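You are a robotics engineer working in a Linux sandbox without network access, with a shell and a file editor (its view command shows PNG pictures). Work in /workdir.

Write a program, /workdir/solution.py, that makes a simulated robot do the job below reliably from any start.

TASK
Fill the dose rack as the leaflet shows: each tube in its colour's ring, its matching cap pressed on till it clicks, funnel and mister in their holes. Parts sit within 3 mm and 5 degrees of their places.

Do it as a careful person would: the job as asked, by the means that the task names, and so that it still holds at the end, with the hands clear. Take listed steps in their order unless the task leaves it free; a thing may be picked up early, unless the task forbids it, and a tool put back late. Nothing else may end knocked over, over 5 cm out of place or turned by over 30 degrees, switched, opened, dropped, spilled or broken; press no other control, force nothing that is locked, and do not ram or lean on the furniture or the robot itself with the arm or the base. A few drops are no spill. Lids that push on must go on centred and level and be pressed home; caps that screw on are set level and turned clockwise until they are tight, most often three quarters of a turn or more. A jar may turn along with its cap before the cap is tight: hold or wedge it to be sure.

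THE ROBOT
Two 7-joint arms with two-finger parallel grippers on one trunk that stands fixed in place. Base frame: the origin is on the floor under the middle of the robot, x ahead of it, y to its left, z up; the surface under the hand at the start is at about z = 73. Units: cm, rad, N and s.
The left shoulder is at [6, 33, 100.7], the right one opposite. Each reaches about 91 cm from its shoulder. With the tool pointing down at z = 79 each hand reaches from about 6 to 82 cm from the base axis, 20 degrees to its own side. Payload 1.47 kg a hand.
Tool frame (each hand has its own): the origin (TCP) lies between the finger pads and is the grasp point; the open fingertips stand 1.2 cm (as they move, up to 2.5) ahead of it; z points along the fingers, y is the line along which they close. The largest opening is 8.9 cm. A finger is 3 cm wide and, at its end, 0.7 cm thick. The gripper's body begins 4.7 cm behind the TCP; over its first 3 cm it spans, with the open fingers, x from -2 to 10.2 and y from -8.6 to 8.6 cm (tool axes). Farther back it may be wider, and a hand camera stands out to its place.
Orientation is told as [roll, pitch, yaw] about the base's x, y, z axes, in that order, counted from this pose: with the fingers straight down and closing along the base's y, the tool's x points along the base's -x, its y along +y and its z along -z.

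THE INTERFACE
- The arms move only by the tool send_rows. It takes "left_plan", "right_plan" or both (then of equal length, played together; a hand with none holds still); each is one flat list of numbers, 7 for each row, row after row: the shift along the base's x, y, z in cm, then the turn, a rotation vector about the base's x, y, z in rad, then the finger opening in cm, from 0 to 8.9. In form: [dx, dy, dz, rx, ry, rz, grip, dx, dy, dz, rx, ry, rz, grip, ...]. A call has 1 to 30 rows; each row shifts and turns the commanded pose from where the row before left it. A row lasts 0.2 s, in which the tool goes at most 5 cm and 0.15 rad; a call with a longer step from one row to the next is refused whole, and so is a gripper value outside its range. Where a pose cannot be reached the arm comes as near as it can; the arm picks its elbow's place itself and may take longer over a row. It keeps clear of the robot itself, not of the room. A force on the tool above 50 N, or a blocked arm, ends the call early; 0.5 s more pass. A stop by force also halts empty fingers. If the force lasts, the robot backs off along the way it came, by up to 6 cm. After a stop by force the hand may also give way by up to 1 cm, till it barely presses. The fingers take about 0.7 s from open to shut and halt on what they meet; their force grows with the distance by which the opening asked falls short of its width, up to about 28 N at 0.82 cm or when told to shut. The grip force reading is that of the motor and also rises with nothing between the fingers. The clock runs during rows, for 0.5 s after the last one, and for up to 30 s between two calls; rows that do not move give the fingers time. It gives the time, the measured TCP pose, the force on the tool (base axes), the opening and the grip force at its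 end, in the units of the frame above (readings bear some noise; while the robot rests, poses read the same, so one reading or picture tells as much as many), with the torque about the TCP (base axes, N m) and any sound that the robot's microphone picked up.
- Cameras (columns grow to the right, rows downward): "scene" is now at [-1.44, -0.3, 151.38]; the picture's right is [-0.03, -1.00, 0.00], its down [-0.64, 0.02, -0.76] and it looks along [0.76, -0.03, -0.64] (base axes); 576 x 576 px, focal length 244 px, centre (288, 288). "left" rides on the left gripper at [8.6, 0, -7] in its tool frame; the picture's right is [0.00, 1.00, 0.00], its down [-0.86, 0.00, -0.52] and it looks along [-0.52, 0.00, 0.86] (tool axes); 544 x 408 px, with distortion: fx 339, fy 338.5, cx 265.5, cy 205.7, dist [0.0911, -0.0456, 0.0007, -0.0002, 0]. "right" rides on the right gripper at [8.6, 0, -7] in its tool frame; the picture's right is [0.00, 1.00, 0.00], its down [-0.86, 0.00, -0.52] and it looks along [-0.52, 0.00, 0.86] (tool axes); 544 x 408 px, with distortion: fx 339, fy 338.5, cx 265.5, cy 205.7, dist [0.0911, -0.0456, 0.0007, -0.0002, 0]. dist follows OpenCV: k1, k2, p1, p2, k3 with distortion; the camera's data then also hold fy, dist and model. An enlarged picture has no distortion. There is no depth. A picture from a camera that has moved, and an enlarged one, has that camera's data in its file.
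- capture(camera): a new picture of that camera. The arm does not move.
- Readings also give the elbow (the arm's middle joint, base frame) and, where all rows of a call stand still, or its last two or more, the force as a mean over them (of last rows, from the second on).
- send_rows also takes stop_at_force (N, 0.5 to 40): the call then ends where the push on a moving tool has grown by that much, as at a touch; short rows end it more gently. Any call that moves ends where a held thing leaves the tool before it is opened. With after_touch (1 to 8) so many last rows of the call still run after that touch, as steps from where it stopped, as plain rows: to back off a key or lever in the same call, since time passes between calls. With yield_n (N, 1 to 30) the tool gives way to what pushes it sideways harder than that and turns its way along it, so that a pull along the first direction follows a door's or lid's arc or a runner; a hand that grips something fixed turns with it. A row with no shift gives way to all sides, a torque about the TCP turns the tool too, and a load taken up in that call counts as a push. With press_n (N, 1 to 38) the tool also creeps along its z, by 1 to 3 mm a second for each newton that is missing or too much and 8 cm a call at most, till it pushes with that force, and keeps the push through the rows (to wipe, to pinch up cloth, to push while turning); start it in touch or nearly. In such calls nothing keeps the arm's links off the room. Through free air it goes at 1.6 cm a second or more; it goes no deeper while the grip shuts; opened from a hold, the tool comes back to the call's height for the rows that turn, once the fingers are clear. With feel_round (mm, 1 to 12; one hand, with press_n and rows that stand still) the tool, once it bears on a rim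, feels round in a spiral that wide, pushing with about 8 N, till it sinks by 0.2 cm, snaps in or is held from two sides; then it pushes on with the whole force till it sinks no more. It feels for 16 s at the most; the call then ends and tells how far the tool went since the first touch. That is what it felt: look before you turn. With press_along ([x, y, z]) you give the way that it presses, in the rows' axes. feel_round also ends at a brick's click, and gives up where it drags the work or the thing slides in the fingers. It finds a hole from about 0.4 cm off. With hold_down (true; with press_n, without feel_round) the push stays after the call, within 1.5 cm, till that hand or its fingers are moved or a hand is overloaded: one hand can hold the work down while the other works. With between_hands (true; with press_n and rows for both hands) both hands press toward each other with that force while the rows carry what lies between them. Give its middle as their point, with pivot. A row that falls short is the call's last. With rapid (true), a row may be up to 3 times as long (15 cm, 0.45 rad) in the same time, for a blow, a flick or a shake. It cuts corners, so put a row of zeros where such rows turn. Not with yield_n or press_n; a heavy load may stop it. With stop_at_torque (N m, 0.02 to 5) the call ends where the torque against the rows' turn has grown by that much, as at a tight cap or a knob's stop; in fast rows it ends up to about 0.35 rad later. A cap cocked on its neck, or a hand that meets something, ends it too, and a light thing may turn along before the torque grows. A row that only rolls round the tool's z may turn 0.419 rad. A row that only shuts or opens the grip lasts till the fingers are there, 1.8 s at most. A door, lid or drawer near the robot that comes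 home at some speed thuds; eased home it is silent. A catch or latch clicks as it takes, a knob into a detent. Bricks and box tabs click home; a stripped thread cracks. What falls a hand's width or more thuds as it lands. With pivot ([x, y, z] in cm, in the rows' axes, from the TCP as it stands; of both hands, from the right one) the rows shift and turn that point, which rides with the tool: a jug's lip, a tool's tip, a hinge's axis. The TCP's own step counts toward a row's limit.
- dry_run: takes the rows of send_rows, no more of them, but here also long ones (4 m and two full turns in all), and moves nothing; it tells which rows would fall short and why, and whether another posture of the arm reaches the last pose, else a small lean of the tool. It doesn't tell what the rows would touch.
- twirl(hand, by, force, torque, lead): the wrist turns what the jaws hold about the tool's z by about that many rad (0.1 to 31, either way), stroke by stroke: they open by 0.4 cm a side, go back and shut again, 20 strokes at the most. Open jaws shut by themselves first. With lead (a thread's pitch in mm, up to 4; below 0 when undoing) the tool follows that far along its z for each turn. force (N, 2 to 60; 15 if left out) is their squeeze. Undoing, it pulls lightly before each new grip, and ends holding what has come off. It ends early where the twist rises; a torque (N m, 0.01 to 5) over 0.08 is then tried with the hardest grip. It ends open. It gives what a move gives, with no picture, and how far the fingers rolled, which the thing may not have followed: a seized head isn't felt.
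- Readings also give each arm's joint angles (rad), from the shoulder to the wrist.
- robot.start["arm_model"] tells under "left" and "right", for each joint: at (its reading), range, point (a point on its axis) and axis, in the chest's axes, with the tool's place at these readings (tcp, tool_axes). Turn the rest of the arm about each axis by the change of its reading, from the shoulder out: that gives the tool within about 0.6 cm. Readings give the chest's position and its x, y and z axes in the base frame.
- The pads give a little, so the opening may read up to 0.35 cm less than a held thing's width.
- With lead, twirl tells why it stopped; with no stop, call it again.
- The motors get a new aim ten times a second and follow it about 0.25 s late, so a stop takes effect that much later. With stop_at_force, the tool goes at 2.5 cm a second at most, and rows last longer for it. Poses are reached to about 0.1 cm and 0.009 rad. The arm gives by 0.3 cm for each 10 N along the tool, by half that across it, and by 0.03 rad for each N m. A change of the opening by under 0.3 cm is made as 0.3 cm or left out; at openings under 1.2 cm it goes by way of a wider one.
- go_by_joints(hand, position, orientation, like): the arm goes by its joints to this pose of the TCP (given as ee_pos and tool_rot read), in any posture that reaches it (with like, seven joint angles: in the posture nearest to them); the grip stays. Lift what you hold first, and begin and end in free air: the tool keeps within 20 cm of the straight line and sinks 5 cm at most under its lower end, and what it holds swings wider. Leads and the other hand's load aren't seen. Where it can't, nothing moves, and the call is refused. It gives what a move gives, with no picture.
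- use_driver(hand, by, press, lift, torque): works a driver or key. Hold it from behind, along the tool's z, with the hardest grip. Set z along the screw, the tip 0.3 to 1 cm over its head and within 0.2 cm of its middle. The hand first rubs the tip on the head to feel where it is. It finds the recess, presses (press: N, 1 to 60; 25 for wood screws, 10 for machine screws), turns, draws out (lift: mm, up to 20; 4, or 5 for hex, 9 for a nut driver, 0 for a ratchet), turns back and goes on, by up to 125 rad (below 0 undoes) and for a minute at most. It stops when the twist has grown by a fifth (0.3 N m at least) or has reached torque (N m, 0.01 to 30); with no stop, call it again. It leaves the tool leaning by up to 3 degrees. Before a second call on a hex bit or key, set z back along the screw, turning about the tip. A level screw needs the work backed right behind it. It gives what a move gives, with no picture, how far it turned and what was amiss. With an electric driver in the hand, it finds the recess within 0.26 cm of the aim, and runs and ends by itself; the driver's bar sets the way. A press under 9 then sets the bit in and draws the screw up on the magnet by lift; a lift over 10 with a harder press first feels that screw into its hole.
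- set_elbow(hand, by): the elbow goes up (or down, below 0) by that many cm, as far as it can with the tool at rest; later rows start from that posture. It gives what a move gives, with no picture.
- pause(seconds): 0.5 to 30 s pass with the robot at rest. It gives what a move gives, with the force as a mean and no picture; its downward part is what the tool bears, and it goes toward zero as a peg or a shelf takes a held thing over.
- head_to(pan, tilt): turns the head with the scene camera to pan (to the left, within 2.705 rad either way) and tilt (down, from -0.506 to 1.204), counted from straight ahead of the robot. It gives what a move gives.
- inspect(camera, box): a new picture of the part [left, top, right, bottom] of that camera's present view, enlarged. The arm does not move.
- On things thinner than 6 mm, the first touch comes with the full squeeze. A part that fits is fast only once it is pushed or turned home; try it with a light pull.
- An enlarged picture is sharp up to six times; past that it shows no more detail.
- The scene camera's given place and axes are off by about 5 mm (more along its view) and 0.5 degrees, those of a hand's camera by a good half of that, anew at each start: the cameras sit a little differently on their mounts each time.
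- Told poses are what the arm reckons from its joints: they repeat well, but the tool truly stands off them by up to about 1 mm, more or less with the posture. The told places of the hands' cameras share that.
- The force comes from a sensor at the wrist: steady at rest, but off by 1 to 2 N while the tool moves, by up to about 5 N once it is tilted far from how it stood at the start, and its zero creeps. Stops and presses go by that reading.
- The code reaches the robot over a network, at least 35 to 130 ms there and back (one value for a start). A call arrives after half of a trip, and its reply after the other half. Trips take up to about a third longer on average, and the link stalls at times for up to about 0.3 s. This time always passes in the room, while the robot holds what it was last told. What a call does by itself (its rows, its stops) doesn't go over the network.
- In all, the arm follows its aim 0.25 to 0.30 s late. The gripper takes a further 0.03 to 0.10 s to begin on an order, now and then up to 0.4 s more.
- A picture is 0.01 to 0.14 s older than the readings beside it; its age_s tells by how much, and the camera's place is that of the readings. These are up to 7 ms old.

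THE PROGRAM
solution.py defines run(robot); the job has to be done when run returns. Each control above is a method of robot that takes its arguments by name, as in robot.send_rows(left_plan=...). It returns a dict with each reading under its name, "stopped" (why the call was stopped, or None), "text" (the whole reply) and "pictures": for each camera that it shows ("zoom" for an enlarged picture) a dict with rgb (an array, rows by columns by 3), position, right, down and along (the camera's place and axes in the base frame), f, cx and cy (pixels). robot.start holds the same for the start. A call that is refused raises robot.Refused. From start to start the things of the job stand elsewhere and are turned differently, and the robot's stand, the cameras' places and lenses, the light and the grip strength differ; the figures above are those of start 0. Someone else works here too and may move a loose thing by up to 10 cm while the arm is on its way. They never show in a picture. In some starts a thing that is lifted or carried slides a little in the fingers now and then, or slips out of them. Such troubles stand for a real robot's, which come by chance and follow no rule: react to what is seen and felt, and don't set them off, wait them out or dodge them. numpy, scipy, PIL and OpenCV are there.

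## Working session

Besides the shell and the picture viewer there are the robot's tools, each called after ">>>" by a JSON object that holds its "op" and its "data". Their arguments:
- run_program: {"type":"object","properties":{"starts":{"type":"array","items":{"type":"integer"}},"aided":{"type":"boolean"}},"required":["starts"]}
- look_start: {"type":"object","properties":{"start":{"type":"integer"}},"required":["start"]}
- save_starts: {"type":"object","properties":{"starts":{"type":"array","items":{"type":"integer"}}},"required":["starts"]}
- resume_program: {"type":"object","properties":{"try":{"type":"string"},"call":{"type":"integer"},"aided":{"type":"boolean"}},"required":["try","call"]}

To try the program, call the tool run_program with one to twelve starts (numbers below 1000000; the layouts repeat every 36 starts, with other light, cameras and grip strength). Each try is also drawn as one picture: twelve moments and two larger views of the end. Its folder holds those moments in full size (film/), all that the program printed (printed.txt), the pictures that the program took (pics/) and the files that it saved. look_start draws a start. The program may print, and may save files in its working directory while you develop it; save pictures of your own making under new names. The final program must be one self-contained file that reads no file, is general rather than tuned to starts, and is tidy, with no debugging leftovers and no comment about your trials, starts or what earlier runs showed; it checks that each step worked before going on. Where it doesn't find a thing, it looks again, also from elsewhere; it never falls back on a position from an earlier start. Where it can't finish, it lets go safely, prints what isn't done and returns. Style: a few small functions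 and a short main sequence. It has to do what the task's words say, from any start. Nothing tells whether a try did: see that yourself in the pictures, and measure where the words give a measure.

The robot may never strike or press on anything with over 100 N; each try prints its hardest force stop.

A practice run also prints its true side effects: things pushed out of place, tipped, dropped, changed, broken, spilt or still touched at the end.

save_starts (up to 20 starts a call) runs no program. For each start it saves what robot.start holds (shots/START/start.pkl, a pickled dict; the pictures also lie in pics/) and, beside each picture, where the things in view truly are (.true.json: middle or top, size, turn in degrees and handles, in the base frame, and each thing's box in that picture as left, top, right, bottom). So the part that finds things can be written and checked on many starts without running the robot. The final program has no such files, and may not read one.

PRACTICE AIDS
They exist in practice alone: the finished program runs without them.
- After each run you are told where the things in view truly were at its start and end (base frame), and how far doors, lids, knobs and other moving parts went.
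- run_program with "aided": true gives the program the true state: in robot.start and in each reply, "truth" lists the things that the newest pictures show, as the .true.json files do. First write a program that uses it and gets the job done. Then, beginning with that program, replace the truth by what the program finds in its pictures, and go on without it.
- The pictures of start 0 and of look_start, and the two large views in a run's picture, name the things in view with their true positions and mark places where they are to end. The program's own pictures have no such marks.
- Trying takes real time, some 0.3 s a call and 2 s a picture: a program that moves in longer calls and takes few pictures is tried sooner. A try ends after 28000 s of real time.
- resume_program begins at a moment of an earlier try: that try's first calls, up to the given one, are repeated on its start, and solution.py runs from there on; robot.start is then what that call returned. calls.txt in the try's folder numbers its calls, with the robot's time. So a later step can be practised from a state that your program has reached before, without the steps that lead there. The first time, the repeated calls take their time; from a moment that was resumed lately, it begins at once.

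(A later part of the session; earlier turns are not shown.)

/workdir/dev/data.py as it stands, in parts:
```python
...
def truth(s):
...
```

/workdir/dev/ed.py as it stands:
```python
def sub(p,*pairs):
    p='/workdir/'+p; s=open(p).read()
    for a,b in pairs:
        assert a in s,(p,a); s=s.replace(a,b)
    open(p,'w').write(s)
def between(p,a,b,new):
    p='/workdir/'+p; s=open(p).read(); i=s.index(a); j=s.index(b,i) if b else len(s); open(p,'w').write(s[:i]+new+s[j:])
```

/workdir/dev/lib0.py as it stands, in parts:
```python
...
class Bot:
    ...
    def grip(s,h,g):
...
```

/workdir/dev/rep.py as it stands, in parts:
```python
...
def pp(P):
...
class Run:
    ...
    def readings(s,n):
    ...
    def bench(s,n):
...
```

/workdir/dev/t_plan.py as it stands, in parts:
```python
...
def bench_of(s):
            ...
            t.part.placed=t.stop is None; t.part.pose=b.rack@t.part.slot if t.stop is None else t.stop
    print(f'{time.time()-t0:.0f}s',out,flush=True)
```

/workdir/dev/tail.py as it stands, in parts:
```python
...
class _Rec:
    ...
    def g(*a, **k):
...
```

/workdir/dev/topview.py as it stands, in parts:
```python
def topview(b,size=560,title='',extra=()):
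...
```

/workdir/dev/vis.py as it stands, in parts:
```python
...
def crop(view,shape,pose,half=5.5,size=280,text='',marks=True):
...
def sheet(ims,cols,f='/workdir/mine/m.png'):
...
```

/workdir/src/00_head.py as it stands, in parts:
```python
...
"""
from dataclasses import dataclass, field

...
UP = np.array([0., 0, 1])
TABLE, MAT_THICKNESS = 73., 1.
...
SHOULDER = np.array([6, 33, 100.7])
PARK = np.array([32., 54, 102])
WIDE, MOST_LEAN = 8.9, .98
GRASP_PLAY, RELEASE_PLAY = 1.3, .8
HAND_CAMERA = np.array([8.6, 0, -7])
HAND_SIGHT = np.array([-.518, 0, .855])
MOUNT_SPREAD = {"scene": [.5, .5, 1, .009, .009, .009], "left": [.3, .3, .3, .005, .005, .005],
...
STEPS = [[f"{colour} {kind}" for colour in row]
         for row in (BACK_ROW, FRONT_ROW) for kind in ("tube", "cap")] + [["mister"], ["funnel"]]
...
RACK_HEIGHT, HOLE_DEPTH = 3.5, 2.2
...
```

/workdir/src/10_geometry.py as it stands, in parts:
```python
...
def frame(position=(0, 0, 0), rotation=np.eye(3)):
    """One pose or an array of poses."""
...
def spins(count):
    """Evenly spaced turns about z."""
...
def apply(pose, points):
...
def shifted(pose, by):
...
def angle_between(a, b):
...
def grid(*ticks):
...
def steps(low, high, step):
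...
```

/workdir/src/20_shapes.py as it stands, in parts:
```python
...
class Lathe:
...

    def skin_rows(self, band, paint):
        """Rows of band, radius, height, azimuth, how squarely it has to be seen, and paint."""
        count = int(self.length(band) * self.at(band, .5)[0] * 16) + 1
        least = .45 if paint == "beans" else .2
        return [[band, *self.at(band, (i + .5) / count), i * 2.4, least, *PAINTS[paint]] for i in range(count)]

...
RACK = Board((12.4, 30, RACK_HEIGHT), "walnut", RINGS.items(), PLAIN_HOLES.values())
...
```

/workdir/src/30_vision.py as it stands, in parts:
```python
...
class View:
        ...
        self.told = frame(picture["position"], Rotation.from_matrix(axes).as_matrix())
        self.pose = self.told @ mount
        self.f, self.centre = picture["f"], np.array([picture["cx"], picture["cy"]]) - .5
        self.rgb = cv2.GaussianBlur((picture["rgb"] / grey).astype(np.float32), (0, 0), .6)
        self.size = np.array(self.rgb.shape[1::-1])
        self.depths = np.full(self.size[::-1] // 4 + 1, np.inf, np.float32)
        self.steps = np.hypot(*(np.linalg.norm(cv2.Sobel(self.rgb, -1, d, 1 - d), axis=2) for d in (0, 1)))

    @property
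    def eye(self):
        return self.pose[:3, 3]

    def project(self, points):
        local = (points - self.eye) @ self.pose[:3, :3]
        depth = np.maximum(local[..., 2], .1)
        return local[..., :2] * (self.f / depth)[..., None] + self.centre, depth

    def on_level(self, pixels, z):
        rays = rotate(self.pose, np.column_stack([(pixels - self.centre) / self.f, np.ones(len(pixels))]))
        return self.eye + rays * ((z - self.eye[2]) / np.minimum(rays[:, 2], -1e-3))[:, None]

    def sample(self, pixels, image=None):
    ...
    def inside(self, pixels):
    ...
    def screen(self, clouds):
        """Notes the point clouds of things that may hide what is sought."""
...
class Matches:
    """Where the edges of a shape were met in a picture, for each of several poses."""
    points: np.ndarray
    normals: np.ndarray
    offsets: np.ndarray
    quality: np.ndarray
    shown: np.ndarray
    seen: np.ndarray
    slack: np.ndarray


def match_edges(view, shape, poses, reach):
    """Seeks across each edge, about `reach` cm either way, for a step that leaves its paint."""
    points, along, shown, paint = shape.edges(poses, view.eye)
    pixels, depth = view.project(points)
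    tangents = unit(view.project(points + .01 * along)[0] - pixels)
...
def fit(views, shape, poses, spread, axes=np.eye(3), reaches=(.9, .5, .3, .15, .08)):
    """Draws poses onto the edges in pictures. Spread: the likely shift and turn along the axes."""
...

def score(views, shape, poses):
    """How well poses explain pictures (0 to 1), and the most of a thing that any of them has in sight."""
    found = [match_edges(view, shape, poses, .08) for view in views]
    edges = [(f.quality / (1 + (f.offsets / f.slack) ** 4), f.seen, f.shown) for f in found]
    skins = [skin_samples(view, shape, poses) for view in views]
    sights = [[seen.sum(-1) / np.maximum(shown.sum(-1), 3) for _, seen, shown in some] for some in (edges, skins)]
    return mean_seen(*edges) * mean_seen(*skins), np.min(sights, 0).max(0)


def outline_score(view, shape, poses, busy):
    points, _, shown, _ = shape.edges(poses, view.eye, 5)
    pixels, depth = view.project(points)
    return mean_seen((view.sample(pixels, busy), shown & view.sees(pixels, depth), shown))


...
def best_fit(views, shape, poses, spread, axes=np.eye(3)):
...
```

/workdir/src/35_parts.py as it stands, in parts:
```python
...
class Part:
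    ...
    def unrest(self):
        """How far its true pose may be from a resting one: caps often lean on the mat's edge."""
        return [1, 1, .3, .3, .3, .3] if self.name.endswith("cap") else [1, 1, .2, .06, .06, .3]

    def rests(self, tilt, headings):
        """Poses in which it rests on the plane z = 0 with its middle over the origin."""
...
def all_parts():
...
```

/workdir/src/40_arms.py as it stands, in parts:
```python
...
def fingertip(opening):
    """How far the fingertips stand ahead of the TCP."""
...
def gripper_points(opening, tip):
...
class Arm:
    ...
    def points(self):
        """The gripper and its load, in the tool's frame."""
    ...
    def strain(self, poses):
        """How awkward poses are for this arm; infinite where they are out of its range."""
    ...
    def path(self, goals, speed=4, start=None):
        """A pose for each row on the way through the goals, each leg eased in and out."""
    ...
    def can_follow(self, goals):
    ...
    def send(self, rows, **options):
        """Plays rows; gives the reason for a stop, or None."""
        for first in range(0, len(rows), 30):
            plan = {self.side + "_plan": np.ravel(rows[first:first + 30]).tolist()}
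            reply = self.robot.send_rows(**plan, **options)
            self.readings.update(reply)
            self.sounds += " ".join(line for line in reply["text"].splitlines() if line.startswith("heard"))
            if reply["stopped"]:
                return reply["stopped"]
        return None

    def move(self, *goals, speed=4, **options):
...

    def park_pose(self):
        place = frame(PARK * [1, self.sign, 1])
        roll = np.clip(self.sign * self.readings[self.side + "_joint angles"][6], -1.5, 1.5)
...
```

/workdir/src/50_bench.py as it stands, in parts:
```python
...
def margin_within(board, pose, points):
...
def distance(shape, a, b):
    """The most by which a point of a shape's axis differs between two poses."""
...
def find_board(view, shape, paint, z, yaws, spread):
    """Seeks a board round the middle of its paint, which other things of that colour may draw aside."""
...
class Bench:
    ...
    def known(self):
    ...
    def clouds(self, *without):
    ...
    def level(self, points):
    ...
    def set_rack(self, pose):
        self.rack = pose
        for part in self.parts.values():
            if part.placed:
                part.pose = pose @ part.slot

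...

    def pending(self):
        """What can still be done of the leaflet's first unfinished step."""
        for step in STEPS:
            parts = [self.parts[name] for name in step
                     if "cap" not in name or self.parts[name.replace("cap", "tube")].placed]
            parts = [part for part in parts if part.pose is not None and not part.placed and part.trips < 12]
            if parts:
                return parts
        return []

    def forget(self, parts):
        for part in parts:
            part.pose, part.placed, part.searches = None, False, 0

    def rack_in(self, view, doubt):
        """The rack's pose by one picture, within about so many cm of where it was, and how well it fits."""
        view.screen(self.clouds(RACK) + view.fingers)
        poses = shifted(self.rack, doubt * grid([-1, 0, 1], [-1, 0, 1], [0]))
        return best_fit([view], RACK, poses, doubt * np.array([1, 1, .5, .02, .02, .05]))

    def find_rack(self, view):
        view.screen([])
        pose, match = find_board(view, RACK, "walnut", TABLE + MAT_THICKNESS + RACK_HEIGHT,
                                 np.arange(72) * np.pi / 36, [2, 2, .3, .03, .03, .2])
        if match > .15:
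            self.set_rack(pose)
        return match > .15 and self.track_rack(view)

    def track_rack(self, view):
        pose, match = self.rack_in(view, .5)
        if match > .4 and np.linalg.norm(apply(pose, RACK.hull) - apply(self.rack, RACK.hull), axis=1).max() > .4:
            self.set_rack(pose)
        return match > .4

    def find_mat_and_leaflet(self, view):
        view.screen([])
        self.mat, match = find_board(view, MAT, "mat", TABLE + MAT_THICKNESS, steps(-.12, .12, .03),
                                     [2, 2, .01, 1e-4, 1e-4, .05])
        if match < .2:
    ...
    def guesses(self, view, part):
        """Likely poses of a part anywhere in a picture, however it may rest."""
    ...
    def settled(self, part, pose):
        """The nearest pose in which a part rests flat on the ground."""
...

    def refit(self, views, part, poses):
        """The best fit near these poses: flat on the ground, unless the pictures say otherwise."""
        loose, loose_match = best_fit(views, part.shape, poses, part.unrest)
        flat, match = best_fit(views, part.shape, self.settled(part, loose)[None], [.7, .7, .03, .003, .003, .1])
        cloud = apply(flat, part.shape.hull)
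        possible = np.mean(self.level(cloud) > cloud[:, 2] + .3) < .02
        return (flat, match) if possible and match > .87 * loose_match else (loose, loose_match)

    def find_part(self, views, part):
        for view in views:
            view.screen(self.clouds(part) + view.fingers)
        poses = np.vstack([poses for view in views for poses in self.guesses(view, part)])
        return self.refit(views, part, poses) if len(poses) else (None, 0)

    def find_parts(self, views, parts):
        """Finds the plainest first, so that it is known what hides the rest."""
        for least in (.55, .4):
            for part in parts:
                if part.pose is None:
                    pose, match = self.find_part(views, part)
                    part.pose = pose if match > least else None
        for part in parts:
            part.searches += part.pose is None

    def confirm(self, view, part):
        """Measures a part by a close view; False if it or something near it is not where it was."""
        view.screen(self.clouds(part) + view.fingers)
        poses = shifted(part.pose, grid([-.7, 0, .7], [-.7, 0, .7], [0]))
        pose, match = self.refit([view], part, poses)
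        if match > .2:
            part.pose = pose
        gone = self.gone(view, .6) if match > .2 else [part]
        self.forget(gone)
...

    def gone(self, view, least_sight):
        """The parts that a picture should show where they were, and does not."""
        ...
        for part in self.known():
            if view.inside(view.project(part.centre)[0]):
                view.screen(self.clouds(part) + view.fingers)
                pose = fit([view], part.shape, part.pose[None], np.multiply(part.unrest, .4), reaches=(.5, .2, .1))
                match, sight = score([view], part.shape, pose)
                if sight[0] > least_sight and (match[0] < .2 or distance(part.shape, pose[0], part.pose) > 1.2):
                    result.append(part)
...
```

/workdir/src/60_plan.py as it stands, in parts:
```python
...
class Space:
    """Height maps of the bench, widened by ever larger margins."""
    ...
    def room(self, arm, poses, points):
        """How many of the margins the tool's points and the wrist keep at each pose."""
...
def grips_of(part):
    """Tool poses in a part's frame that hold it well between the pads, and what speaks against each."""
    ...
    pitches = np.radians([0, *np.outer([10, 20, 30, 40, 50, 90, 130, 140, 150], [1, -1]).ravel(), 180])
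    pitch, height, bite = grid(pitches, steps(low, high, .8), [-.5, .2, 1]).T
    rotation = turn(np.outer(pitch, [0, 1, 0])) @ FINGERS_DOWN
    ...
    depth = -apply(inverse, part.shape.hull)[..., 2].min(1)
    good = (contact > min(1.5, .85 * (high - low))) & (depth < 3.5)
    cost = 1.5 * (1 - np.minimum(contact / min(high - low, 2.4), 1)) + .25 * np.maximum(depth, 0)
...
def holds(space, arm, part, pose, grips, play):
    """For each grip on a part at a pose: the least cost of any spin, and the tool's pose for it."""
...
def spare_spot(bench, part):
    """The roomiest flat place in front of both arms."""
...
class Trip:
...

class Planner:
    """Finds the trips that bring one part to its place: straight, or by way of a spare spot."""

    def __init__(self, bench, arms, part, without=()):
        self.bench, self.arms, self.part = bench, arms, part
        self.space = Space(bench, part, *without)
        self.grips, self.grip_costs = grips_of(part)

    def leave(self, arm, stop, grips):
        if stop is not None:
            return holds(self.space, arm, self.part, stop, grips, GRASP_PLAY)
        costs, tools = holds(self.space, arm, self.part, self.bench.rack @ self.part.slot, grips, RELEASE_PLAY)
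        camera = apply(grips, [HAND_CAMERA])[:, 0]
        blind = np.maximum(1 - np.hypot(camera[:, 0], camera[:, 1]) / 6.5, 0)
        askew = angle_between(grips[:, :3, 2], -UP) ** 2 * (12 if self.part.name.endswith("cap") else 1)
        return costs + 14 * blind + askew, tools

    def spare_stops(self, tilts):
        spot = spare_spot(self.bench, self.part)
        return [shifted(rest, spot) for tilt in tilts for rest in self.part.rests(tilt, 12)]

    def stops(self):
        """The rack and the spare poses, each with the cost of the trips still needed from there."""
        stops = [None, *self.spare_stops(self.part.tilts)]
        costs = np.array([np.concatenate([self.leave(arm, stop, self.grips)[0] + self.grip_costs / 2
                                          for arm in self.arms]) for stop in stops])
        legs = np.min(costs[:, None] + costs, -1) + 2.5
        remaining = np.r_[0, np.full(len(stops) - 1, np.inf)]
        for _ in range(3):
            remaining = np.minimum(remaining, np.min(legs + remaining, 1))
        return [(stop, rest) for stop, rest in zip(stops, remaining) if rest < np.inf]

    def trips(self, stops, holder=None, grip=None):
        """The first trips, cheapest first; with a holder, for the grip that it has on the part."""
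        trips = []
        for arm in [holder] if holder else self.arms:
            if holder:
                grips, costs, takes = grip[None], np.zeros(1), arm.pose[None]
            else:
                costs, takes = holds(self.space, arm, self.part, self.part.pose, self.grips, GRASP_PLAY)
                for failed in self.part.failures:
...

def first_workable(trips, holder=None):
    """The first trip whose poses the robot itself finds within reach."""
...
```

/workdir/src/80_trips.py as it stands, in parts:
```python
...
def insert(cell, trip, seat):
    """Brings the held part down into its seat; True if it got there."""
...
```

```bash
cd /workdir && python - <<'E'
exec(open('/workdir/dev/ed.py').read())
sub('src/00_head.py',("PARK = np.array([32., 54, 102])\n","PARK, PARK_JOINTS = np.array([32., 54, 102]), np.array([-.67, -.5, 0, 2.35, 0, 1.28])\n"))
# vision
sub('src/30_vision.py',('''    slack: np.ndarray

''','''    slack: np.ndarray

    @property
    def merit(self):
        return self.quality / (1 + (self.offsets / self.slack) ** 4)

'''),
("edges = [(f.quality / (1 + (f.offsets / f.slack) ** 4), f.seen, f.shown) for f in found]","edges = [(f.merit, f.seen, f.shown) for f in found]"),
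('''def outline_score(''','''def agreement(view, shape, poses):
    """The share of the edges in sight that lie where they should; a half if none is in sight."""
    found = match_edges(view, shape, poses, .08)
    return (found.merit.sum(-1) + 2) / (found.seen.sum(-1) + 4)


def outline_score('''))
# arms
sub('src/40_arms.py',('''        """Plays rows; gives the reason for a stop, or None."""''','''        """Plays rows; True if they ran to their end."""'''),
('''            if reply["stopped"]:
                return reply["stopped"]
        return None
''','''            if reply["stopped"] or "out of reach" in reply["text"]:
                return False
        return True
'''),
('''    def park_pose(self):''','''    def unwind(self):
        """At the parking place: brings the elbow back up if it has wandered round the shoulder."""
        *joints, roll = self.readings[self.side + "_joint angles"]
        if abs(joints - PARK_JOINTS).max() > .6:
            with suppress(self.robot.Refused):
                self.readings.update(self.robot.go_by_joints(
                    hand=self.side, position=self.readings[self.side + "_ee_pos"],
                    orientation=self.readings[self.side + "_tool_rot"], like=[*PARK_JOINTS.tolist(), roll]))

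    def park_pose(self):'''))
sub('src/00_head.py',("from dataclasses import","from contextlib import suppress\nfrom dataclasses import"))
# bench
between('src/50_bench.py','    def pending(self):','    def forget(','''    def pending(self):
        """For each of the leaflet's steps, the parts that can be worked on now."""
        for step in STEPS:
            parts = [self.parts[name] for name in step]
            yield [part for part in parts if part.pose is not None and not part.placed and part.trips < MOST_TRIPS
                   and (self.tube_of(part) is None or self.tube_of(part).placed)]

    def tube_of(self, part):
        return self.parts[part.name.replace("cap", "tube")] if part.is_cap else None

    def seat(self, part):
        return self.rack @ part.slot

''')
sub('src/50_bench.py',("part.pose = pose @ part.slot","part.pose = self.seat(part)"))
between('src/50_bench.py','    def rack_in(self','    def find_mat_and_leaflet','''    def rack_in(self, view, doubt):
        """The rack's pose by one picture, within about so many cm of where it was, and how well it agrees."""
        view.screen(self.clouds(RACK) + view.fingers)
        ticks = steps(-doubt, doubt, 1) if doubt >= 1 else [0]
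        poses = fit([view], RACK, shifted(self.rack, grid(ticks, ticks, [0])),
                    doubt * np.array([1, 1, .5, .02, .02, .05]))
        shares = agreement(view, RACK, poses)
        return poses[np.argmax(shares)], shares.max()

    def find_rack(self, view):
        view.screen([])
        pose, match = find_board(view, RACK, "walnut", TABLE + MAT_THICKNESS + RACK_HEIGHT,
                                 np.arange(72) * np.pi / 36, [2, 2, .3, .03, .03, .2])
        if match > .1:
            self.set_rack(pose)
        return match > .1 and self.track_rack(view, 1)

    def track_rack(self, view, doubt):
        pose, share = self.rack_in(view, doubt)
        if share > .55 and np.linalg.norm(apply(pose, RACK.hull) - apply(self.rack, RACK.hull), axis=1).max() > .4:
            self.set_rack(pose)
        return share > .55

''')
between('src/50_bench.py','    def find_part(self','    def confirm(','''    def find_part(self, views, part):
        """The pose that best explains the pictures, on the table or fallen into its own place."""
        for view in views:
            view.screen(self.clouds(part) + view.fingers)
        poses = np.vstack([poses for view in views for poses in self.guesses(view, part)])
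        loose = self.refit(views, part, poses) if len(poses) else (None, 0)
        seated = best_fit(views, part.shape, self.seat(part)[None], [.05, .05, .05, .005, .005, .005])
        return seated if seated[1] > .9 * loose[1] else loose

    def find_parts(self, views, parts):
        """Finds the plainest first, so that it is known what hides the rest."""
        for least in (.55, .4):
            for part in parts:
                if part.pose is None:
                    pose, match = self.find_part(views, part)
                    if match > least:
                        part.pose = pose
                        part.placed = not part.is_cap and distance(part.shape, pose, self.seat(part)) < .3
        for part in parts:
            part.searches += part.pose is None

''')
sub('src/50_bench.py',("gone = self.gone(view, .6) if","gone = self.gone(view) if"),("def gone(self, view, least_sight):","def gone(self, view):"),
("if sight[0] > least_sight and (match[0] < .2 or distance(part.shape, pose[0], part.pose) > 1.2):","if sight[0] > .6 and (match[0] < .08 or distance(part.shape, pose[0], part.pose) > 1.2):"),
("            if view.inside(view.project(part.centre)[0]):\n","            if not (part.placed and part.is_cap) and view.inside(view.project(part.centre)[0]):\n"))
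sub('src/35_parts.py',('''    @property
    def cloud(self):''','''    @property
    def is_cap(self):
        return self.name.endswith("cap")

    @property
    def cloud(self):'''),('if self.name.endswith("cap") else [1, 1, .2','if self.is_cap else [1, 1, .2'))
sub('src/00_head.py',("GRASP_PLAY, RELEASE_PLAY = 1.3, .8\n","GRASP_PLAY, RELEASE_PLAY = 1.3, .8\nMOST_TRIPS = 10\n"))
# planner
sub('src/60_plan.py',("[-.5, .2, 1]).T","[-.3, .2, 1]).T"),("(contact > min(1.5, .85 * (high - low)))","(contact > 1.05)"),
("self.bench.rack @ self.part.slot","self.bench.seat(self.part)"),('(12 if self.part.name.endswith("cap") else 1)','(12 if self.part.is_cap else 1)'))
between('src/60_plan.py','class Planner:','def first_workable','''class Planner:
    """Finds the trips that bring one part to its place: straight, or by way of a spare spot."""

    def __init__(self, bench, arms, part, without=()):
        self.bench, self.arms, self.part = bench, arms, part
        self.space = Space(bench, part, *without)
        self.grips, self.grip_costs = grips_of(part)

    def takes(self):
        """For each arm that can get at the part: its grips, their costs and the tool's poses."""
        result = []
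        for arm in self.arms:
            costs, tools = holds(self.space, arm, self.part, self.part.pose, self.grips, GRASP_PLAY)
            for failed in self.part.failures:
                costs += 2 * (np.sum(tools[:, :3, :3] * failed[:3, :3], (1, 2)) > 2.9)
            good = np.isfinite(costs)
            if good.any():
                result.append((arm, self.grips[good], (costs + self.grip_costs)[good], tools[good]))
        return result

    def leaves(self, arm, stop, grips):
        if stop is not None:
            return holds(self.space, arm, self.part, stop, grips, GRASP_PLAY)
        costs, tools = holds(self.space, arm, self.part, self.bench.seat(self.part), grips, RELEASE_PLAY)
        camera = apply(grips, [HAND_CAMERA])[:, 0]
        blind = np.maximum(1 - np.hypot(camera[:, 0], camera[:, 1]) / 6.5, 0)
        askew = angle_between(grips[:, :3, 2], -UP) ** 2 * (12 if self.part.is_cap else 1)
        return costs + 14 * blind + askew, tools

    def stops(self):
        """The rack and the spare poses, each with the cost of the trips still needed from there."""
        spot = spare_spot(self.bench, self.part)
        stops = [None] + [shifted(rest, spot) for tilt in self.part.tilts for rest in self.part.rests(tilt, 12)]
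        costs = np.array([np.concatenate([self.leaves(arm, stop, self.grips)[0] + self.grip_costs / 2
                                          for arm in self.arms]) for stop in stops])
        legs = np.min(costs[:, None] + costs, -1) + 2.5
        remaining = np.r_[0, np.full(len(stops) - 1, np.inf)]
        for _ in range(3):
            remaining = np.minimum(remaining, np.min(legs + remaining, 1))
        return list(zip(stops, np.minimum(remaining, 99)))

    def trips(self, takes, stops):
        """The first trips, cheapest first."""
        trips = []
        for arm, grips, costs, tools in takes:
            for stop, rest in stops:
                more, leaves = self.leaves(arm, stop, grips)
                trips += [Trip(cost, arm, self.part, *poses, stop)
                          for cost, *poses in zip(costs + more + rest, grips, tools, leaves) if cost < np.inf]
        return sorted(trips, key=lambda trip: trip.cost)

    def best(self, takes=None):
        takes = takes or self.takes()
        trips = self.trips(takes, [(None, 0)])
        if takes and (not trips or trips[0].cost > 5):
            trips = self.trips(takes, self.stops())
        return first_workable(trip for trip in trips if trip.cost < 99)

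    def aside(self):
        takes = self.takes()
        return first_workable(self.trips(takes, self.stops()[1:])) if takes else None


''')
between('src/60_plan.py','def first_workable',None,'''def first_workable(trips):
    """The first trip whose poses the robot itself finds within reach."""
    refused = []
    for trip in trips:
        turns = np.array([trip.take, trip.leave])[:, :3, :3]
        if len(refused) < 12 and not any(arm is trip.arm and np.allclose(turns, other, atol=.1)
                                         for arm, other in refused):
            lifted = shifted(np.array([trip.take, trip.leave]), 8 * UP)
            if trip.arm.can_follow([lifted[0], trip.take, *lifted, trip.leave]):
                return trip
            refused.append((trip.arm, turns))
    return None


def clearing_trip(bench, arms, part):
    """A trip that takes a loose thing out of the way to a part."""
    loose = [other for other in bench.known() if other is not part and not other.placed and other.trips < MOST_TRIPS]
    loose.sort(key=lambda other: np.linalg.norm(other.centre - part.centre))
    for group in [[other] for other in loose[:5]] + [loose[:count] for count in (2, 3, 4, 6, 18)]:
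        if Planner(bench, arms, part, group).best():
            trip = next(filter(None, (Planner(bench, arms, other).aside() for other in group)), None)
            if trip:
                return trip
    return None


def next_trip(bench, arms):
    """The listed order holds unless a later part of the same step is much easier to get."""
    for parts in bench.pending():
        trips = []
        for part in sorted(parts, key=lambda part: margin_within(RACK, bench.rack, part.centre) < 0):
            trips += filter(None, [Planner(bench, arms, part).best()])
            if trips and trips[-1].cost < 9:
                break
        trip = min(trips, key=lambda trip: trip.cost, default=None)
        trip = trip or next(filter(None, (clearing_trip(bench, arms, part) for part in parts)), None)
        if trip:
            return trip
    return None


''')
between('dev/t_plan.py','    for step in STEPS:',"    print(f'{time","""    for k in range(40):
        pend=next((x for x in b.pending() if x),[])
        t=next_trip(b,arms)
        if t is None: break
        t.part.trips+=1; beta=np.degrees(np.arctan2(-t.grip[0,2],-t.grip[2,2]))
        if t.cost>(6 if t.part.is_cap else 3) or t.stop is not None or t.part not in pend: out+=f" | {t.part.name} {t.arm.side[0]} c{t.cost:.1f} b{beta:.0f}"+('' if t.stop is None else f"->spot{t.stop[:2,3].round()}t{np.degrees(np.arccos(t.stop[2,2])):.0f}")+('' if t.part in pend else ' CLEAR' if t.stop is not None else ' ORDER!')
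        t.part.placed=t.stop is None; t.part.pose=b.seat(t.part) if t.stop is None else t.stop
    left=[p.name for p in b.known() if not p.placed]
    if left: out+=f' FAIL{left}'
""")
E
(timeout 560 python dev/t_plan.py 1 4 5 13 18 20 21 > /tmp/p1.txt 2>&1 & timeout 560 python dev/t_plan.py 25 27 28 31 33 7 > /tmp/p2.txt 2>&1; wait); echo; cat /tmp/p1.txt /tmp/p2.txt | cut -c1-620
```

```text
7s 1: | mister l c17.3 b-130->spot[43. 13.]t90 | mister r c7.2 b50->spot[41. 16.]t0
6s 4: | red cap r c6.9 b-30 | mister l c7.9 b-50->spot[41.  3.]t0
13s 5: | blue tube r c7.6 b-90->spot[33.  4.]t90 CLEAR | purple tube r c14.8 b130->spot[31. 22.]t90 | purple tube r c5.2 b-40->spot[35. 20.]t0 | blue tube r c3.7 b-40 | red cap l c6.9 b-30
13s 13: | blue tube r c2.8 b10->spot[40.  0.]t0 CLEAR | orange tube r c13.6 b130->spot[ 42. -22.]t90 | orange tube r c5.3 b-40 | green cap r c6.1 b-30->spot[ 40. -18.]t0 | red cap l c6.9 b-30
6s 18: | white tube l c3.0 b-40 | green tube l c11.4 b140->spot[33. -4.]t90 | green tube l c3.7 b-40 | red cap l c6.9 b-30 | funnel r c5.7 b50->spot[35.  0.]t0
8s 20: | blue tube r c7.5 b90->spot[33.  4.]t90 | blue tube r c3.7 b-40 | red tube r c8.7 b-90->spot[33.  4.]t90 | red tube r c4.4 b-40 | red cap l c6.9 b-30 | funnel r c0.0 b-0 ORDER! FAIL['mister']
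10s 21: | purple tube r c15.5 b130->spot[31. 32.]t90 | purple tube r c5.8 b50->spot[35. 30.]t0 | mister l c6.6 b-50->spot[38.  8.]t0
9s 25: | blue tube r c16.6 b140->spot[33.  4.]t90 | blue tube r c6.3 b-40 | red cap l c6.9 b-30
6s 27: | green tube l c12.2 b130->spot[ 33. -11.]t90 | green tube l c3.5 b-40 | funnel r c8.5 b-90->spot[35. -7.]t72 | funnel r c5.0 b-30
20s 28: | purple tube r c10.8 b130->spot[40. -4.]t90 | purple tube r c4.5 b-40 | green cap l c7.6 b-30 | blue tube r c11.6 b130->spot[36.  4.]t90 | blue tube r c4.5 b-40 | yellow cap r c6.3 b-30->spot[38.  0.]t0 | mister l c9.7 b90->spot[36. -3.]t90 | mister l c7.0 b-50->spot[38.  0.]t0
8s 31: | green tube l c5.2 b-50 | pink tube r c3.3 b-40 | red tube r c4.2 b-40 | funnel r c4.6 b-30->spot[41. 16.]t0 CLEAR | funnel r c0.7 b10 ORDER! FAIL['mister']
38s 33: | blue tube r c2.8 b-0->spot[32. 16.]t0 CLEAR | red tube r c3.0 b-10->spot[32.  0.]t0 CLEAR | green cap l c7.0 b-30->spot[ 32. -10.]t0 CLEAR | purple tube r c13.8 b140->spot[47. 12.]t90 | purple tube r c6.3 b90->spot[55. 10.]t90 | purple tube r c3.8 b-40 | yellow cap r c6.9 b-30
10s 7: | white tube l c6.0 b-90->spot[ 30. -14.]t90 | white tube l c3.4 b-40 | green tube l c10.1 b90->spot[ 30. -14.]t90 | green tube l c5.5 b-50->spot[ 32. -10.]t0
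```

```bash
cd /workdir && cat > /tmp/a.py <<'E'
__name__='x'
exec(open('/workdir/dev/t_plan.py').read()); exec(open('/workdir/dev/topview.py').read())
_bo=bench_of
np.set_printoptions(precision=1,suppress=True)
def diag(b,arms,name):
    p=b.parts[name]; P=Planner(b,arms,p); print(name,p.centre,p.pose[:3,2],'takes',[(a.side,len(g),c.min().round(1),sorted(set(np.degrees(np.arctan2(-g[:,0,2],-g[:,2,2])).round()))) for a,g,c,t in P.takes()])
    tools=p.pose@spins(48)@P.grips[:,None]; pts=gripper_points(2*p.band[0]+GRASP_PLAY,fingertip(2*p.band[0]))
    beta=np.degrees(np.arctan2(-P.grips[:,0,2],-P.grips[:,2,2])).round()
    for a in arms:
        s=np.isfinite(a.strain(tools)); s2=np.isfinite(a.strain(shifted(tools,8*UP))); r=P.space.room(a,tools.reshape(-1,4,4),pts).reshape(s.shape)>0
        print('  ',a.side,'reach',sorted(set(beta[s.any(1)])),'lifted',sorted(set(beta[(s&s2).any(1)])),'room',sorted(set(beta[r.any(1)])),'both',sorted(set(beta[(s&r).any(1)])))
    print('   remaining',np.array([r for _,r in P.stops()]))
ims=[]
for s in (20,31):
    b,arms=bench_of(s)
    for p in b.known():
        if p.name not in('mister','funnel'): p.placed=True; p.pose=b.seat(p)
    diag(b,arms,'mister'); ims.append(topview(b,560,str(s)))
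src=open('/workdir/dev/rep.py').read().split('\n',1)[1]; exec(src)
for run,n,name in(('010_start9',185,'purple tube'),('010_start10',540,'white cap'),('010_start9',789,'red cap')):
    R=Run(run); n=max(k for k in R.snap if k<=n); b=R.bench(n); arms=[R.arm(n,x) for x in('left','right')]
    diag(b,arms,name); ims.append(topview(b,560,run))
sheet(ims,3)
E
python /tmp/a.py | sed 's/np.float..//g; s/\.0)/)/g; s/[()]//g'
```

```text
mister [80.8 34.  74. ] [1. 0. 0.] takes []
   left reach [-140, -130, 90, 130, 140] lifted [-140, -130, 90, 130, 140] room [-90, 90, 130] both []
   right reach [] lifted [] room [-90, 90, 130] both []
   remaining [ 0.   3.6 12.8  9.8  9.8  9.9 10.  10.2 11.  10.2 10.1  9.9  9.8  9.8]
mister [86.8 24.2 76.8] [0. 0. 1.] takes []
   left reach [-50, -40, -30, 30, 40, 50] lifted [-50, -40, -30, 30, 40, 50] room [] both []
   right reach [] lifted [] room [] both []
   remaining [ 0.   4.3 12.5 12.5 10.8 12.5 10.6 10.1 10.  11.1 11.  10.5 10.  10.1]
purple tube [ 82.87 -33.42  74.85] [1.   0.01 0.  ] takes []
   left reach [] lifted [] room [-90, 90, 130] both []
   right reach [-140, -130, 130, 140] lifted [-140, -130, 130, 140] room [-90, 90, 130] both []
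   remaining [0.   2.53 8.31 7.2  7.53 8.42 9.72 7.96 8.98 9.17 9.16 9.71 9.28 9.28]
white cap [ 70.57 -23.65  75.08] [-0.  0. -1.] takes []
   left reach [-140, -130, 130, 140] lifted [-140, -130, 130, 140] room [] both []
   right reach [-150, -140, -130, 130, 140, 150, 180] lifted [-150, -140, -130, 130, 140, 150, 180] room [] both []
   remaining [ 0.    5.42 16.08 16.25 16.4  16.28 16.2  15.97 13.93 13.6  16.01 13.7  13.14 15.97 99.  ]
red cap [54.04  4.69 79.13] [-0.36 -0.28 -0.89] takes []
   left reach [-150, -140, -130, 130, 140, 150, 180] lifted [-150, -140, -130, 130, 140, 150, 180] room [] both []
   right reach [-150, -140, -130, 130, 140, 150] lifted [-150, -140, -130, 130, 140, 150] room [] both []
   remaining [ 0.    9.36 99.   99.   99.   99.   99.   99.   99.   99.   99.   99.   99.   99.   99.  ]
```

View /workdir/mine/m.png

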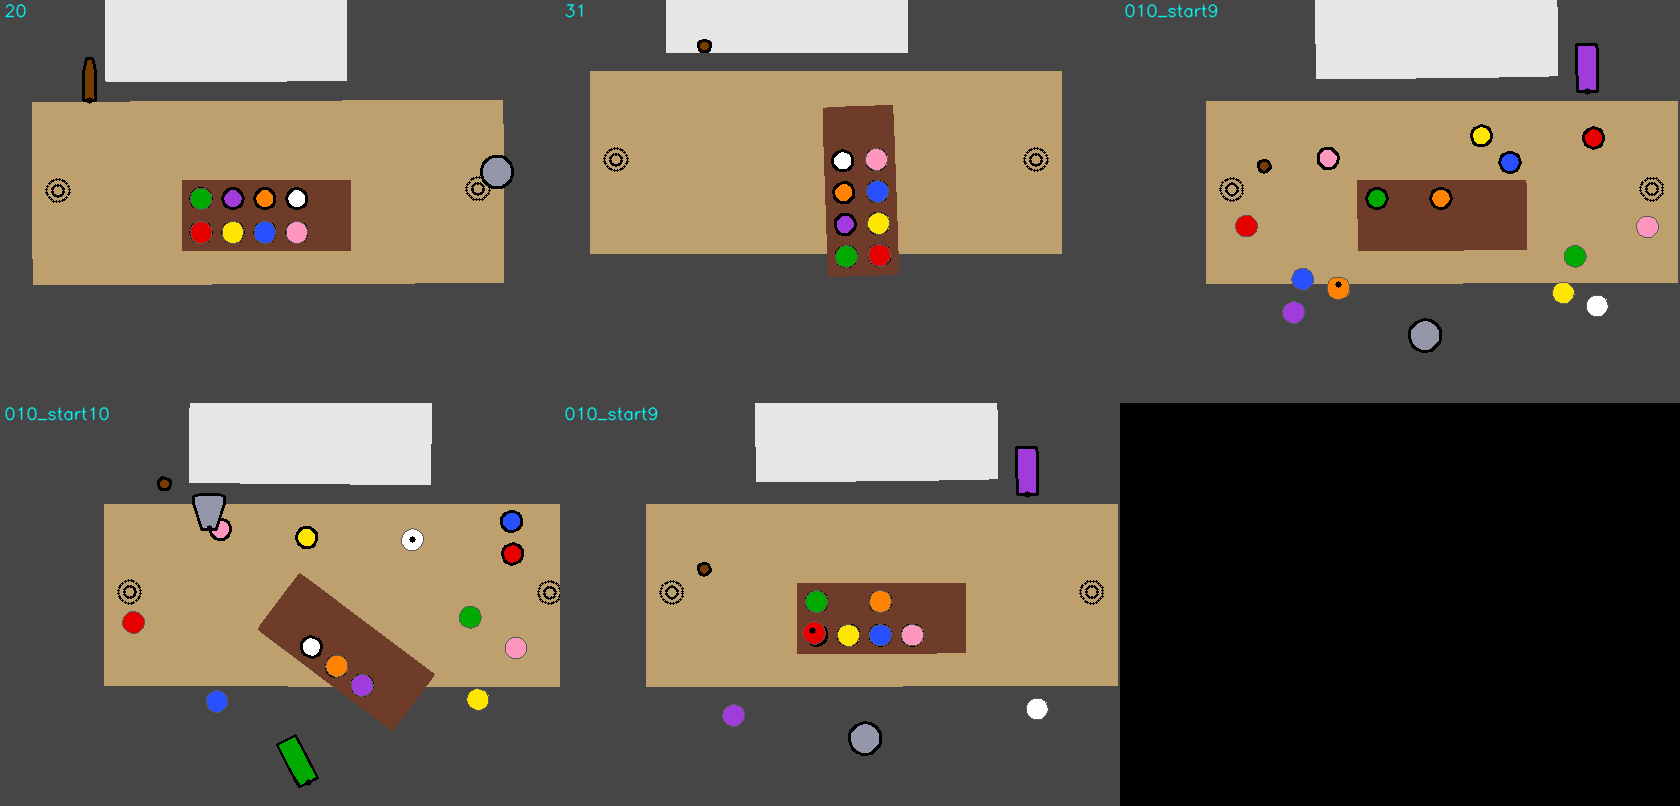

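```bash
cd /workdir && grep -h "find funnel\|find red cap\|find white cap\|find mister" runs/010*/log.txt | cut -c1-120; python - <<'E'
import sys; sys.path.insert(0,'/workdir/dev')
from data import *
print(truth(10)['funnel'],truth(31)['mister'])
E
cat > /tmp/a.py <<'E'
exec(open('/workdir/dev/rep.py').read())
R=Run('010_start10'); ns=[n for n in sorted(R.snap) if 26<n<38]; print(ns); V=[R.view(n) for n in ns]; B=R.bench(39); p=B.parts['funnel']; ims=[]
for v in V: v.screen(B.clouds(p)+v.fingers)
T=frame([*truth(10)['funnel']['centre'][:2],74]); T=B.settled(p,T); Q,m=B.refit(V,p,T[None]); print(pp(Q),m,pp(p.pose),score(V,p.shape,p.pose[None]))
for P in (Q,p.pose):
    for v in V: ims.append(crop(v,p.shape,P,6,330,str(np.round(score([v],p.shape,P[None]),2).ravel())))
sheet(ims,3)
E
python /tmp/a.py
```

```text
[37 t65 r69]   find white cap 3 [ 50.14 -49.74  73.96] tilt0.0 az-72 0.68
[37 t65 r79]   find red cap 3 [55.81 26.16 74.08] tilt0.0 az71 0.81
[37 t65 r80]   find mister 3 [80.56 20.66 73.03] tilt0.1 az174 0.68
[37 t65 r83]   find funnel 3 [72.59 12.67 74.8 ] tilt79.4 az0 0.6
[472 t883 r1323]   find white cap 3 [ 70.57 -23.65  76.09] tilt180.0 az155 0.72
[572 t1054 r1582]   find funnel 3 [72.84 -5.58 75.29] tilt72.9 az-3 0.5
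[572 t1054 r1584]   find funnel 3 [72.84 -5.58 75.29] tilt72.9 az-3 0.5
[628 t1140 r1704]   find funnel 3 [72.64 12.79 74.3 ] tilt79.3 az0 0.42
[628 t1140 r1708]   find funnel 3 [72.64 12.79 74.3 ] tilt79.3 az0 0.42
[675 t1206 r1811]   find funnel 3 [ 59.15 -52.62  73.96] tilt0.6 az-99 0.54
[675 t1206 r1815]   find funnel 3 [ 59.15 -52.62  73.96] tilt0.6 az-99 0.54
[37 t64 r68]   find white cap 3 [ 50.34 -23.85  73.94] tilt0.0 az-56 0.68
[37 t64 r78]   find red cap 3 [47.06 36.23 73.97] tilt0.0 az-2 0.8
[37 t64 r79]   find mister 3 [61.51 43.99 72.97] tilt0.2 az-152 0.71
[37 t64 r83]   find funnel 3 [72.8  -0.56 74.86] tilt78.6 az0 0.71
[587 t926 r1393]   find funnel 3 [ 71.19 -39.33  73.88] tilt0.1 az166 0.67
[61 t106 r106]   find white cap 3 [ 40.33 -35.23  73.07] tilt0.0 az-6 0.83
[61 t106 r117]   find red cap 3 [54.63 27.43 74.07] tilt0.0 az-180 0.84
[61 t106 r118]   find mister 3 [65.35 24.26 74.06] tilt0.1 az-161 0.67
[61 t106 r122]   find funnel 3 [ 76.23 -43.09  73.93] tilt0.0 az66 0.69
[657 t1120 r1624]   find red cap 3 [50.96 11.97 74.1 ] tilt0.0 az2 0.8
[786 t1326 r1936]   find red cap 3 [54.41  4.97 80.04] tilt153.1 az-142 0.68
[837 t1412 r2050]   find funnel 3 [36.89 -3.42 74.28] tilt72.5 az19 0.75
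{'name': 'bean funnel', 'centre': [59.1, -52.6, 76.8], 'size': [5.5, 5.5, 5.7], 'yaw': 118.0, 'tilt': 0, 'foot_top_z': [74.0, 79.7], 'box': [-15, 174, -7, 194]} {'name': 'bean mister', 'centre': [86.8, 24.2, 77.8], 'size': [2.2, 2.2, 7.6], 'yaw': 64.0, 'tilt': 0, 'foot_top_z': [74.0, 81.6], 'box': [540, 361, 547, 377]}
[29, 32, 36]Traceback (most recent call last):
  File "/tmp/a.py", line 2, in <module>
    R=Run('010_start10'); ns=[n for n in sorted(R.snap) if 26<n<38]; print(ns); V=[R.view(n) for n in ns]; B=R.bench(39); p=B.parts['funnel']; ims=[]
                                                                                                             ~~~~~~~^^^^
  File "<string>", line 33, in bench
KeyError: 39
```

View /workdir/mine/m.png

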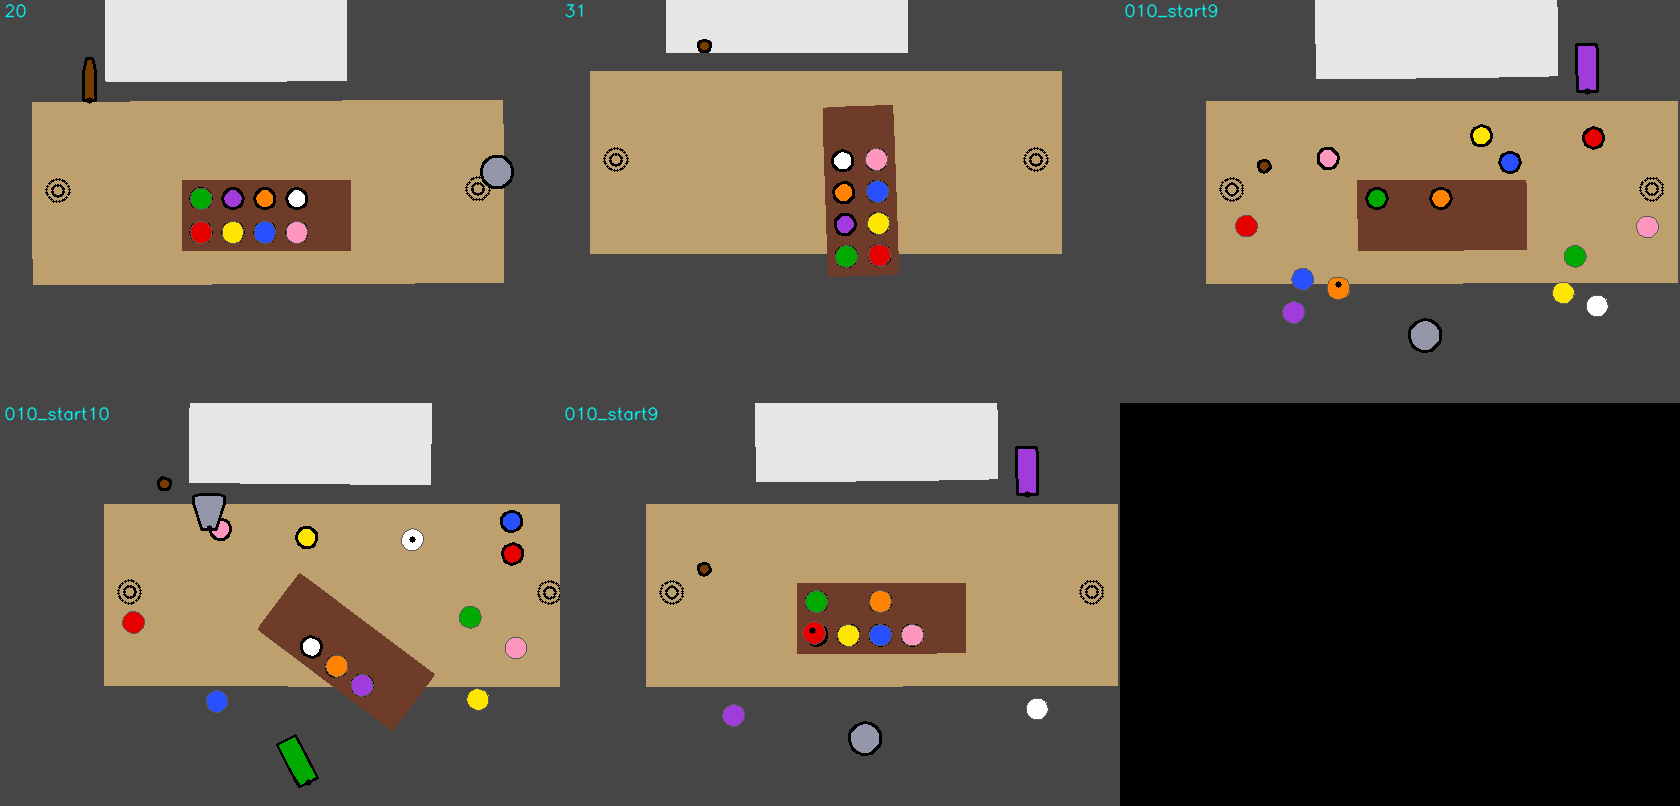

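```bash
cd /workdir && cat > /tmp/a.py <<'E'
exec(open('/workdir/dev/rep.py').read())
ims=[]
for s in(10,3):
    R=Run(f'010_start{s}'); ns=[n for n in sorted(R.snap) if 26<n<38]; V=[R.view(n) for n in ns]; B=R.bench(40); p=B.parts['funnel']
    for v in V: v.screen(B.clouds(p)+v.fingers)
    T=frame([*truth(s)['funnel']['centre'][:2],74]); T=B.settled(p,T); Q,m=B.refit(V,p,T[None]); print(pp(Q),m,pp(p.pose),score(V,p.shape,p.pose[None]))
    for P in (Q,p.pose):
        for v in V: ims.append(crop(v,p.shape,P,6,260,str(np.round(score([v],p.shape,P[None]),2).ravel())))
sheet(ims,6)
E
python /tmp/a.py
```

```text
[ 59.14 -52.62  73.97] tilt0.6 az-91 0.5677695651293526 [72.59 12.67 74.8 ] tilt79.4 az0 (array([0.6]), array([0.87]))
[ 71.2  -39.36  73.89] tilt0.1 az177 0.6849693654663941 [72.8  -0.56 74.86] tilt78.6 az0 (array([0.71]), array([0.49]))
```

View /workdir/mine/m.png

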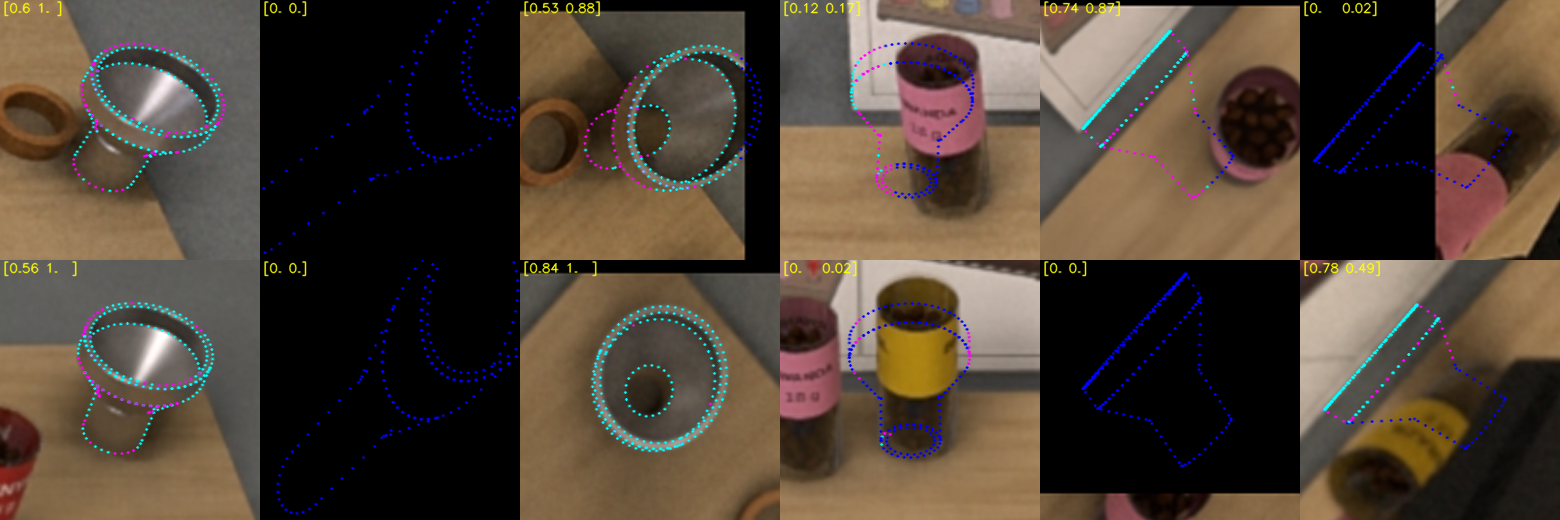

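```bash
cd /workdir && python - <<'E'
exec(open('/workdir/dev/ed.py').read())
between('src/30_vision.py','def score(','    skins = ','''def edge_samples(view, shape, poses):
    """Edge points that crowd on one spot of the picture share their weight."""
    found = match_edges(view, shape, poses, .08)
    crowds = [cKDTree(pixels[shown]).query_ball_point(pixels, .2 * view.f / depth, return_length=True)
              for pixels, depth, shown in zip(*view.project(found.points), found.shown)]
    weights = 1 / np.maximum(crowds, 1)
    return found.merit, found.seen * weights, found.shown * weights


def score(views, shape, poses):
    """How well poses explain pictures (0 to 1), and the most of a thing that any of them has in sight."""
    edges = [edge_samples(view, shape, poses) for view in views]
''')
sub('src/20_shapes.py',('''    def skin_rows(self''','''    def holds(self, points):
        """Whether points lie well inside."""
        outer = np.argmax(self.z) + 1
        radius = np.interp(points[..., 2], self.z[:outer], self.r[:outer], 0, 0)
        return (np.hypot(points[..., 0], points[..., 1]) < radius - .4) & (abs(points - self.middle)[..., 2] < self.middle[2] - .4)

    def skin_rows(self'''))
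sub('src/20_shapes.py',("def holds(self, points)","def contains(self, points)"),('''        radius = np.interp(points[..., 2], self.z[:outer], self.r[:outer], 0, 0)
        return (np.hypot(points[..., 0], points[..., 1]) < radius - .4) & (abs(points - self.middle)[..., 2] < self.middle[2] - .4)
''','''        x, y, z = np.moveaxis(points, -1, 0)
        radius = np.interp(z, self.z[:outer], self.r[:outer], 0, 0)
        return (np.hypot(x, y) < radius - .4) & (abs(z - self.middle[2]) < self.middle[2] - .4)
'''))
sub('src/50_bench.py',('''        loose, loose_match = best_fit(views, part.shape, poses, part.unrest)
''','''        poses = fit(views, part.shape, poses, part.unrest)
        matches = score(views, part.shape, poses)[0] * ~self.clashes(part, poses)
        loose, loose_match = poses[np.argmax(matches)], matches.max()
'''),('''        possible = np.mean(self.level(cloud) > cloud[:, 2] + .3) < .02
''','''        possible = np.mean(self.level(cloud) > cloud[:, 2] + .3) < .02 and not self.clashes(part, flat[None])[0]
'''),('''    def refit(self''','''    def clashes(self, part, poses):
        """Whether the part would be inside another one at these poses."""
        clouds = apply(poses, part.shape.hull[::3])
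        inside = sum(other.shape.contains(apply(np.linalg.inv(other.pose), clouds))
                     for other in self.known() if other is not part) + np.zeros(clouds.shape[:2])
        return inside.mean(1) > .03

    def refit(self'''))
sub('src/60_plan.py',("grid(pitches, steps(low, high, .8), [-.3, .2, 1]).T","grid(pitches, steps(low - 1.3, high + 1.3, .8), [-.3, .2, .8, 1.5]).T"),("(contact > 1.05)","(contact > .75)"))
E
cat > /tmp/a.py <<'E'
exec(open('/workdir/dev/rep.py').read())
for s in(int(sys.argv[1]),):
    R=Run(f'010_start{s}'); lo=50 if s==9 else 26; ns=[n for n in sorted(R.snap) if lo<n<lo+12]; V=[R.view(n) for n in ns]; B=R.bench(ns[-1]); T=truth(s); t0=time.time()
    f=B.find_part; sc={}
    def g(v,p):
        r=f(v,p); sc[p.name]=r[1]; return r
    B.find_part=g; B.find_parts(V,list(B.parts.values()))
    print(s,f'{time.time()-t0:.0f}s',[(n,round(float(sc[n]),2),None if p.pose is None else round(float(np.linalg.norm(p.centre-T[n]['centre'])),1)) for n,p in B.parts.items()])
print({p.name:len(grips_of(p)[0]) for p in all_parts().values()})
E
python /tmp/a.py 10 > /tmp/o1 & python /tmp/a.py 3 >/tmp/o2; wait; head -1 /tmp/o1; cat /tmp/o2
```

```text
Traceback (most recent call last):
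  File "/tmp/a.py", line 8, in <module>
    print(s,f'{time.time()-t0:.0f}s',[(n,round(float(sc[n]),2),None if p.pose is None else round(float(np.linalg.norm(p.centre-T[n]['centre'])),1)) for n,p in B.parts.items()])
                                                                                                                               ~^^^
KeyError: 'white cap'
Traceback (most recent call last):
  File "/tmp/a.py", line 8, in <module>
    print(s,f'{time.time()-t0:.0f}s',[(n,round(float(sc[n]),2),None if p.pose is None else round(float(np.linalg.norm(p.centre-T[n]['centre'])),1)) for n,p in B.parts.items()])
                                                                                                                               ~^^^
KeyError: 'white cap'
```

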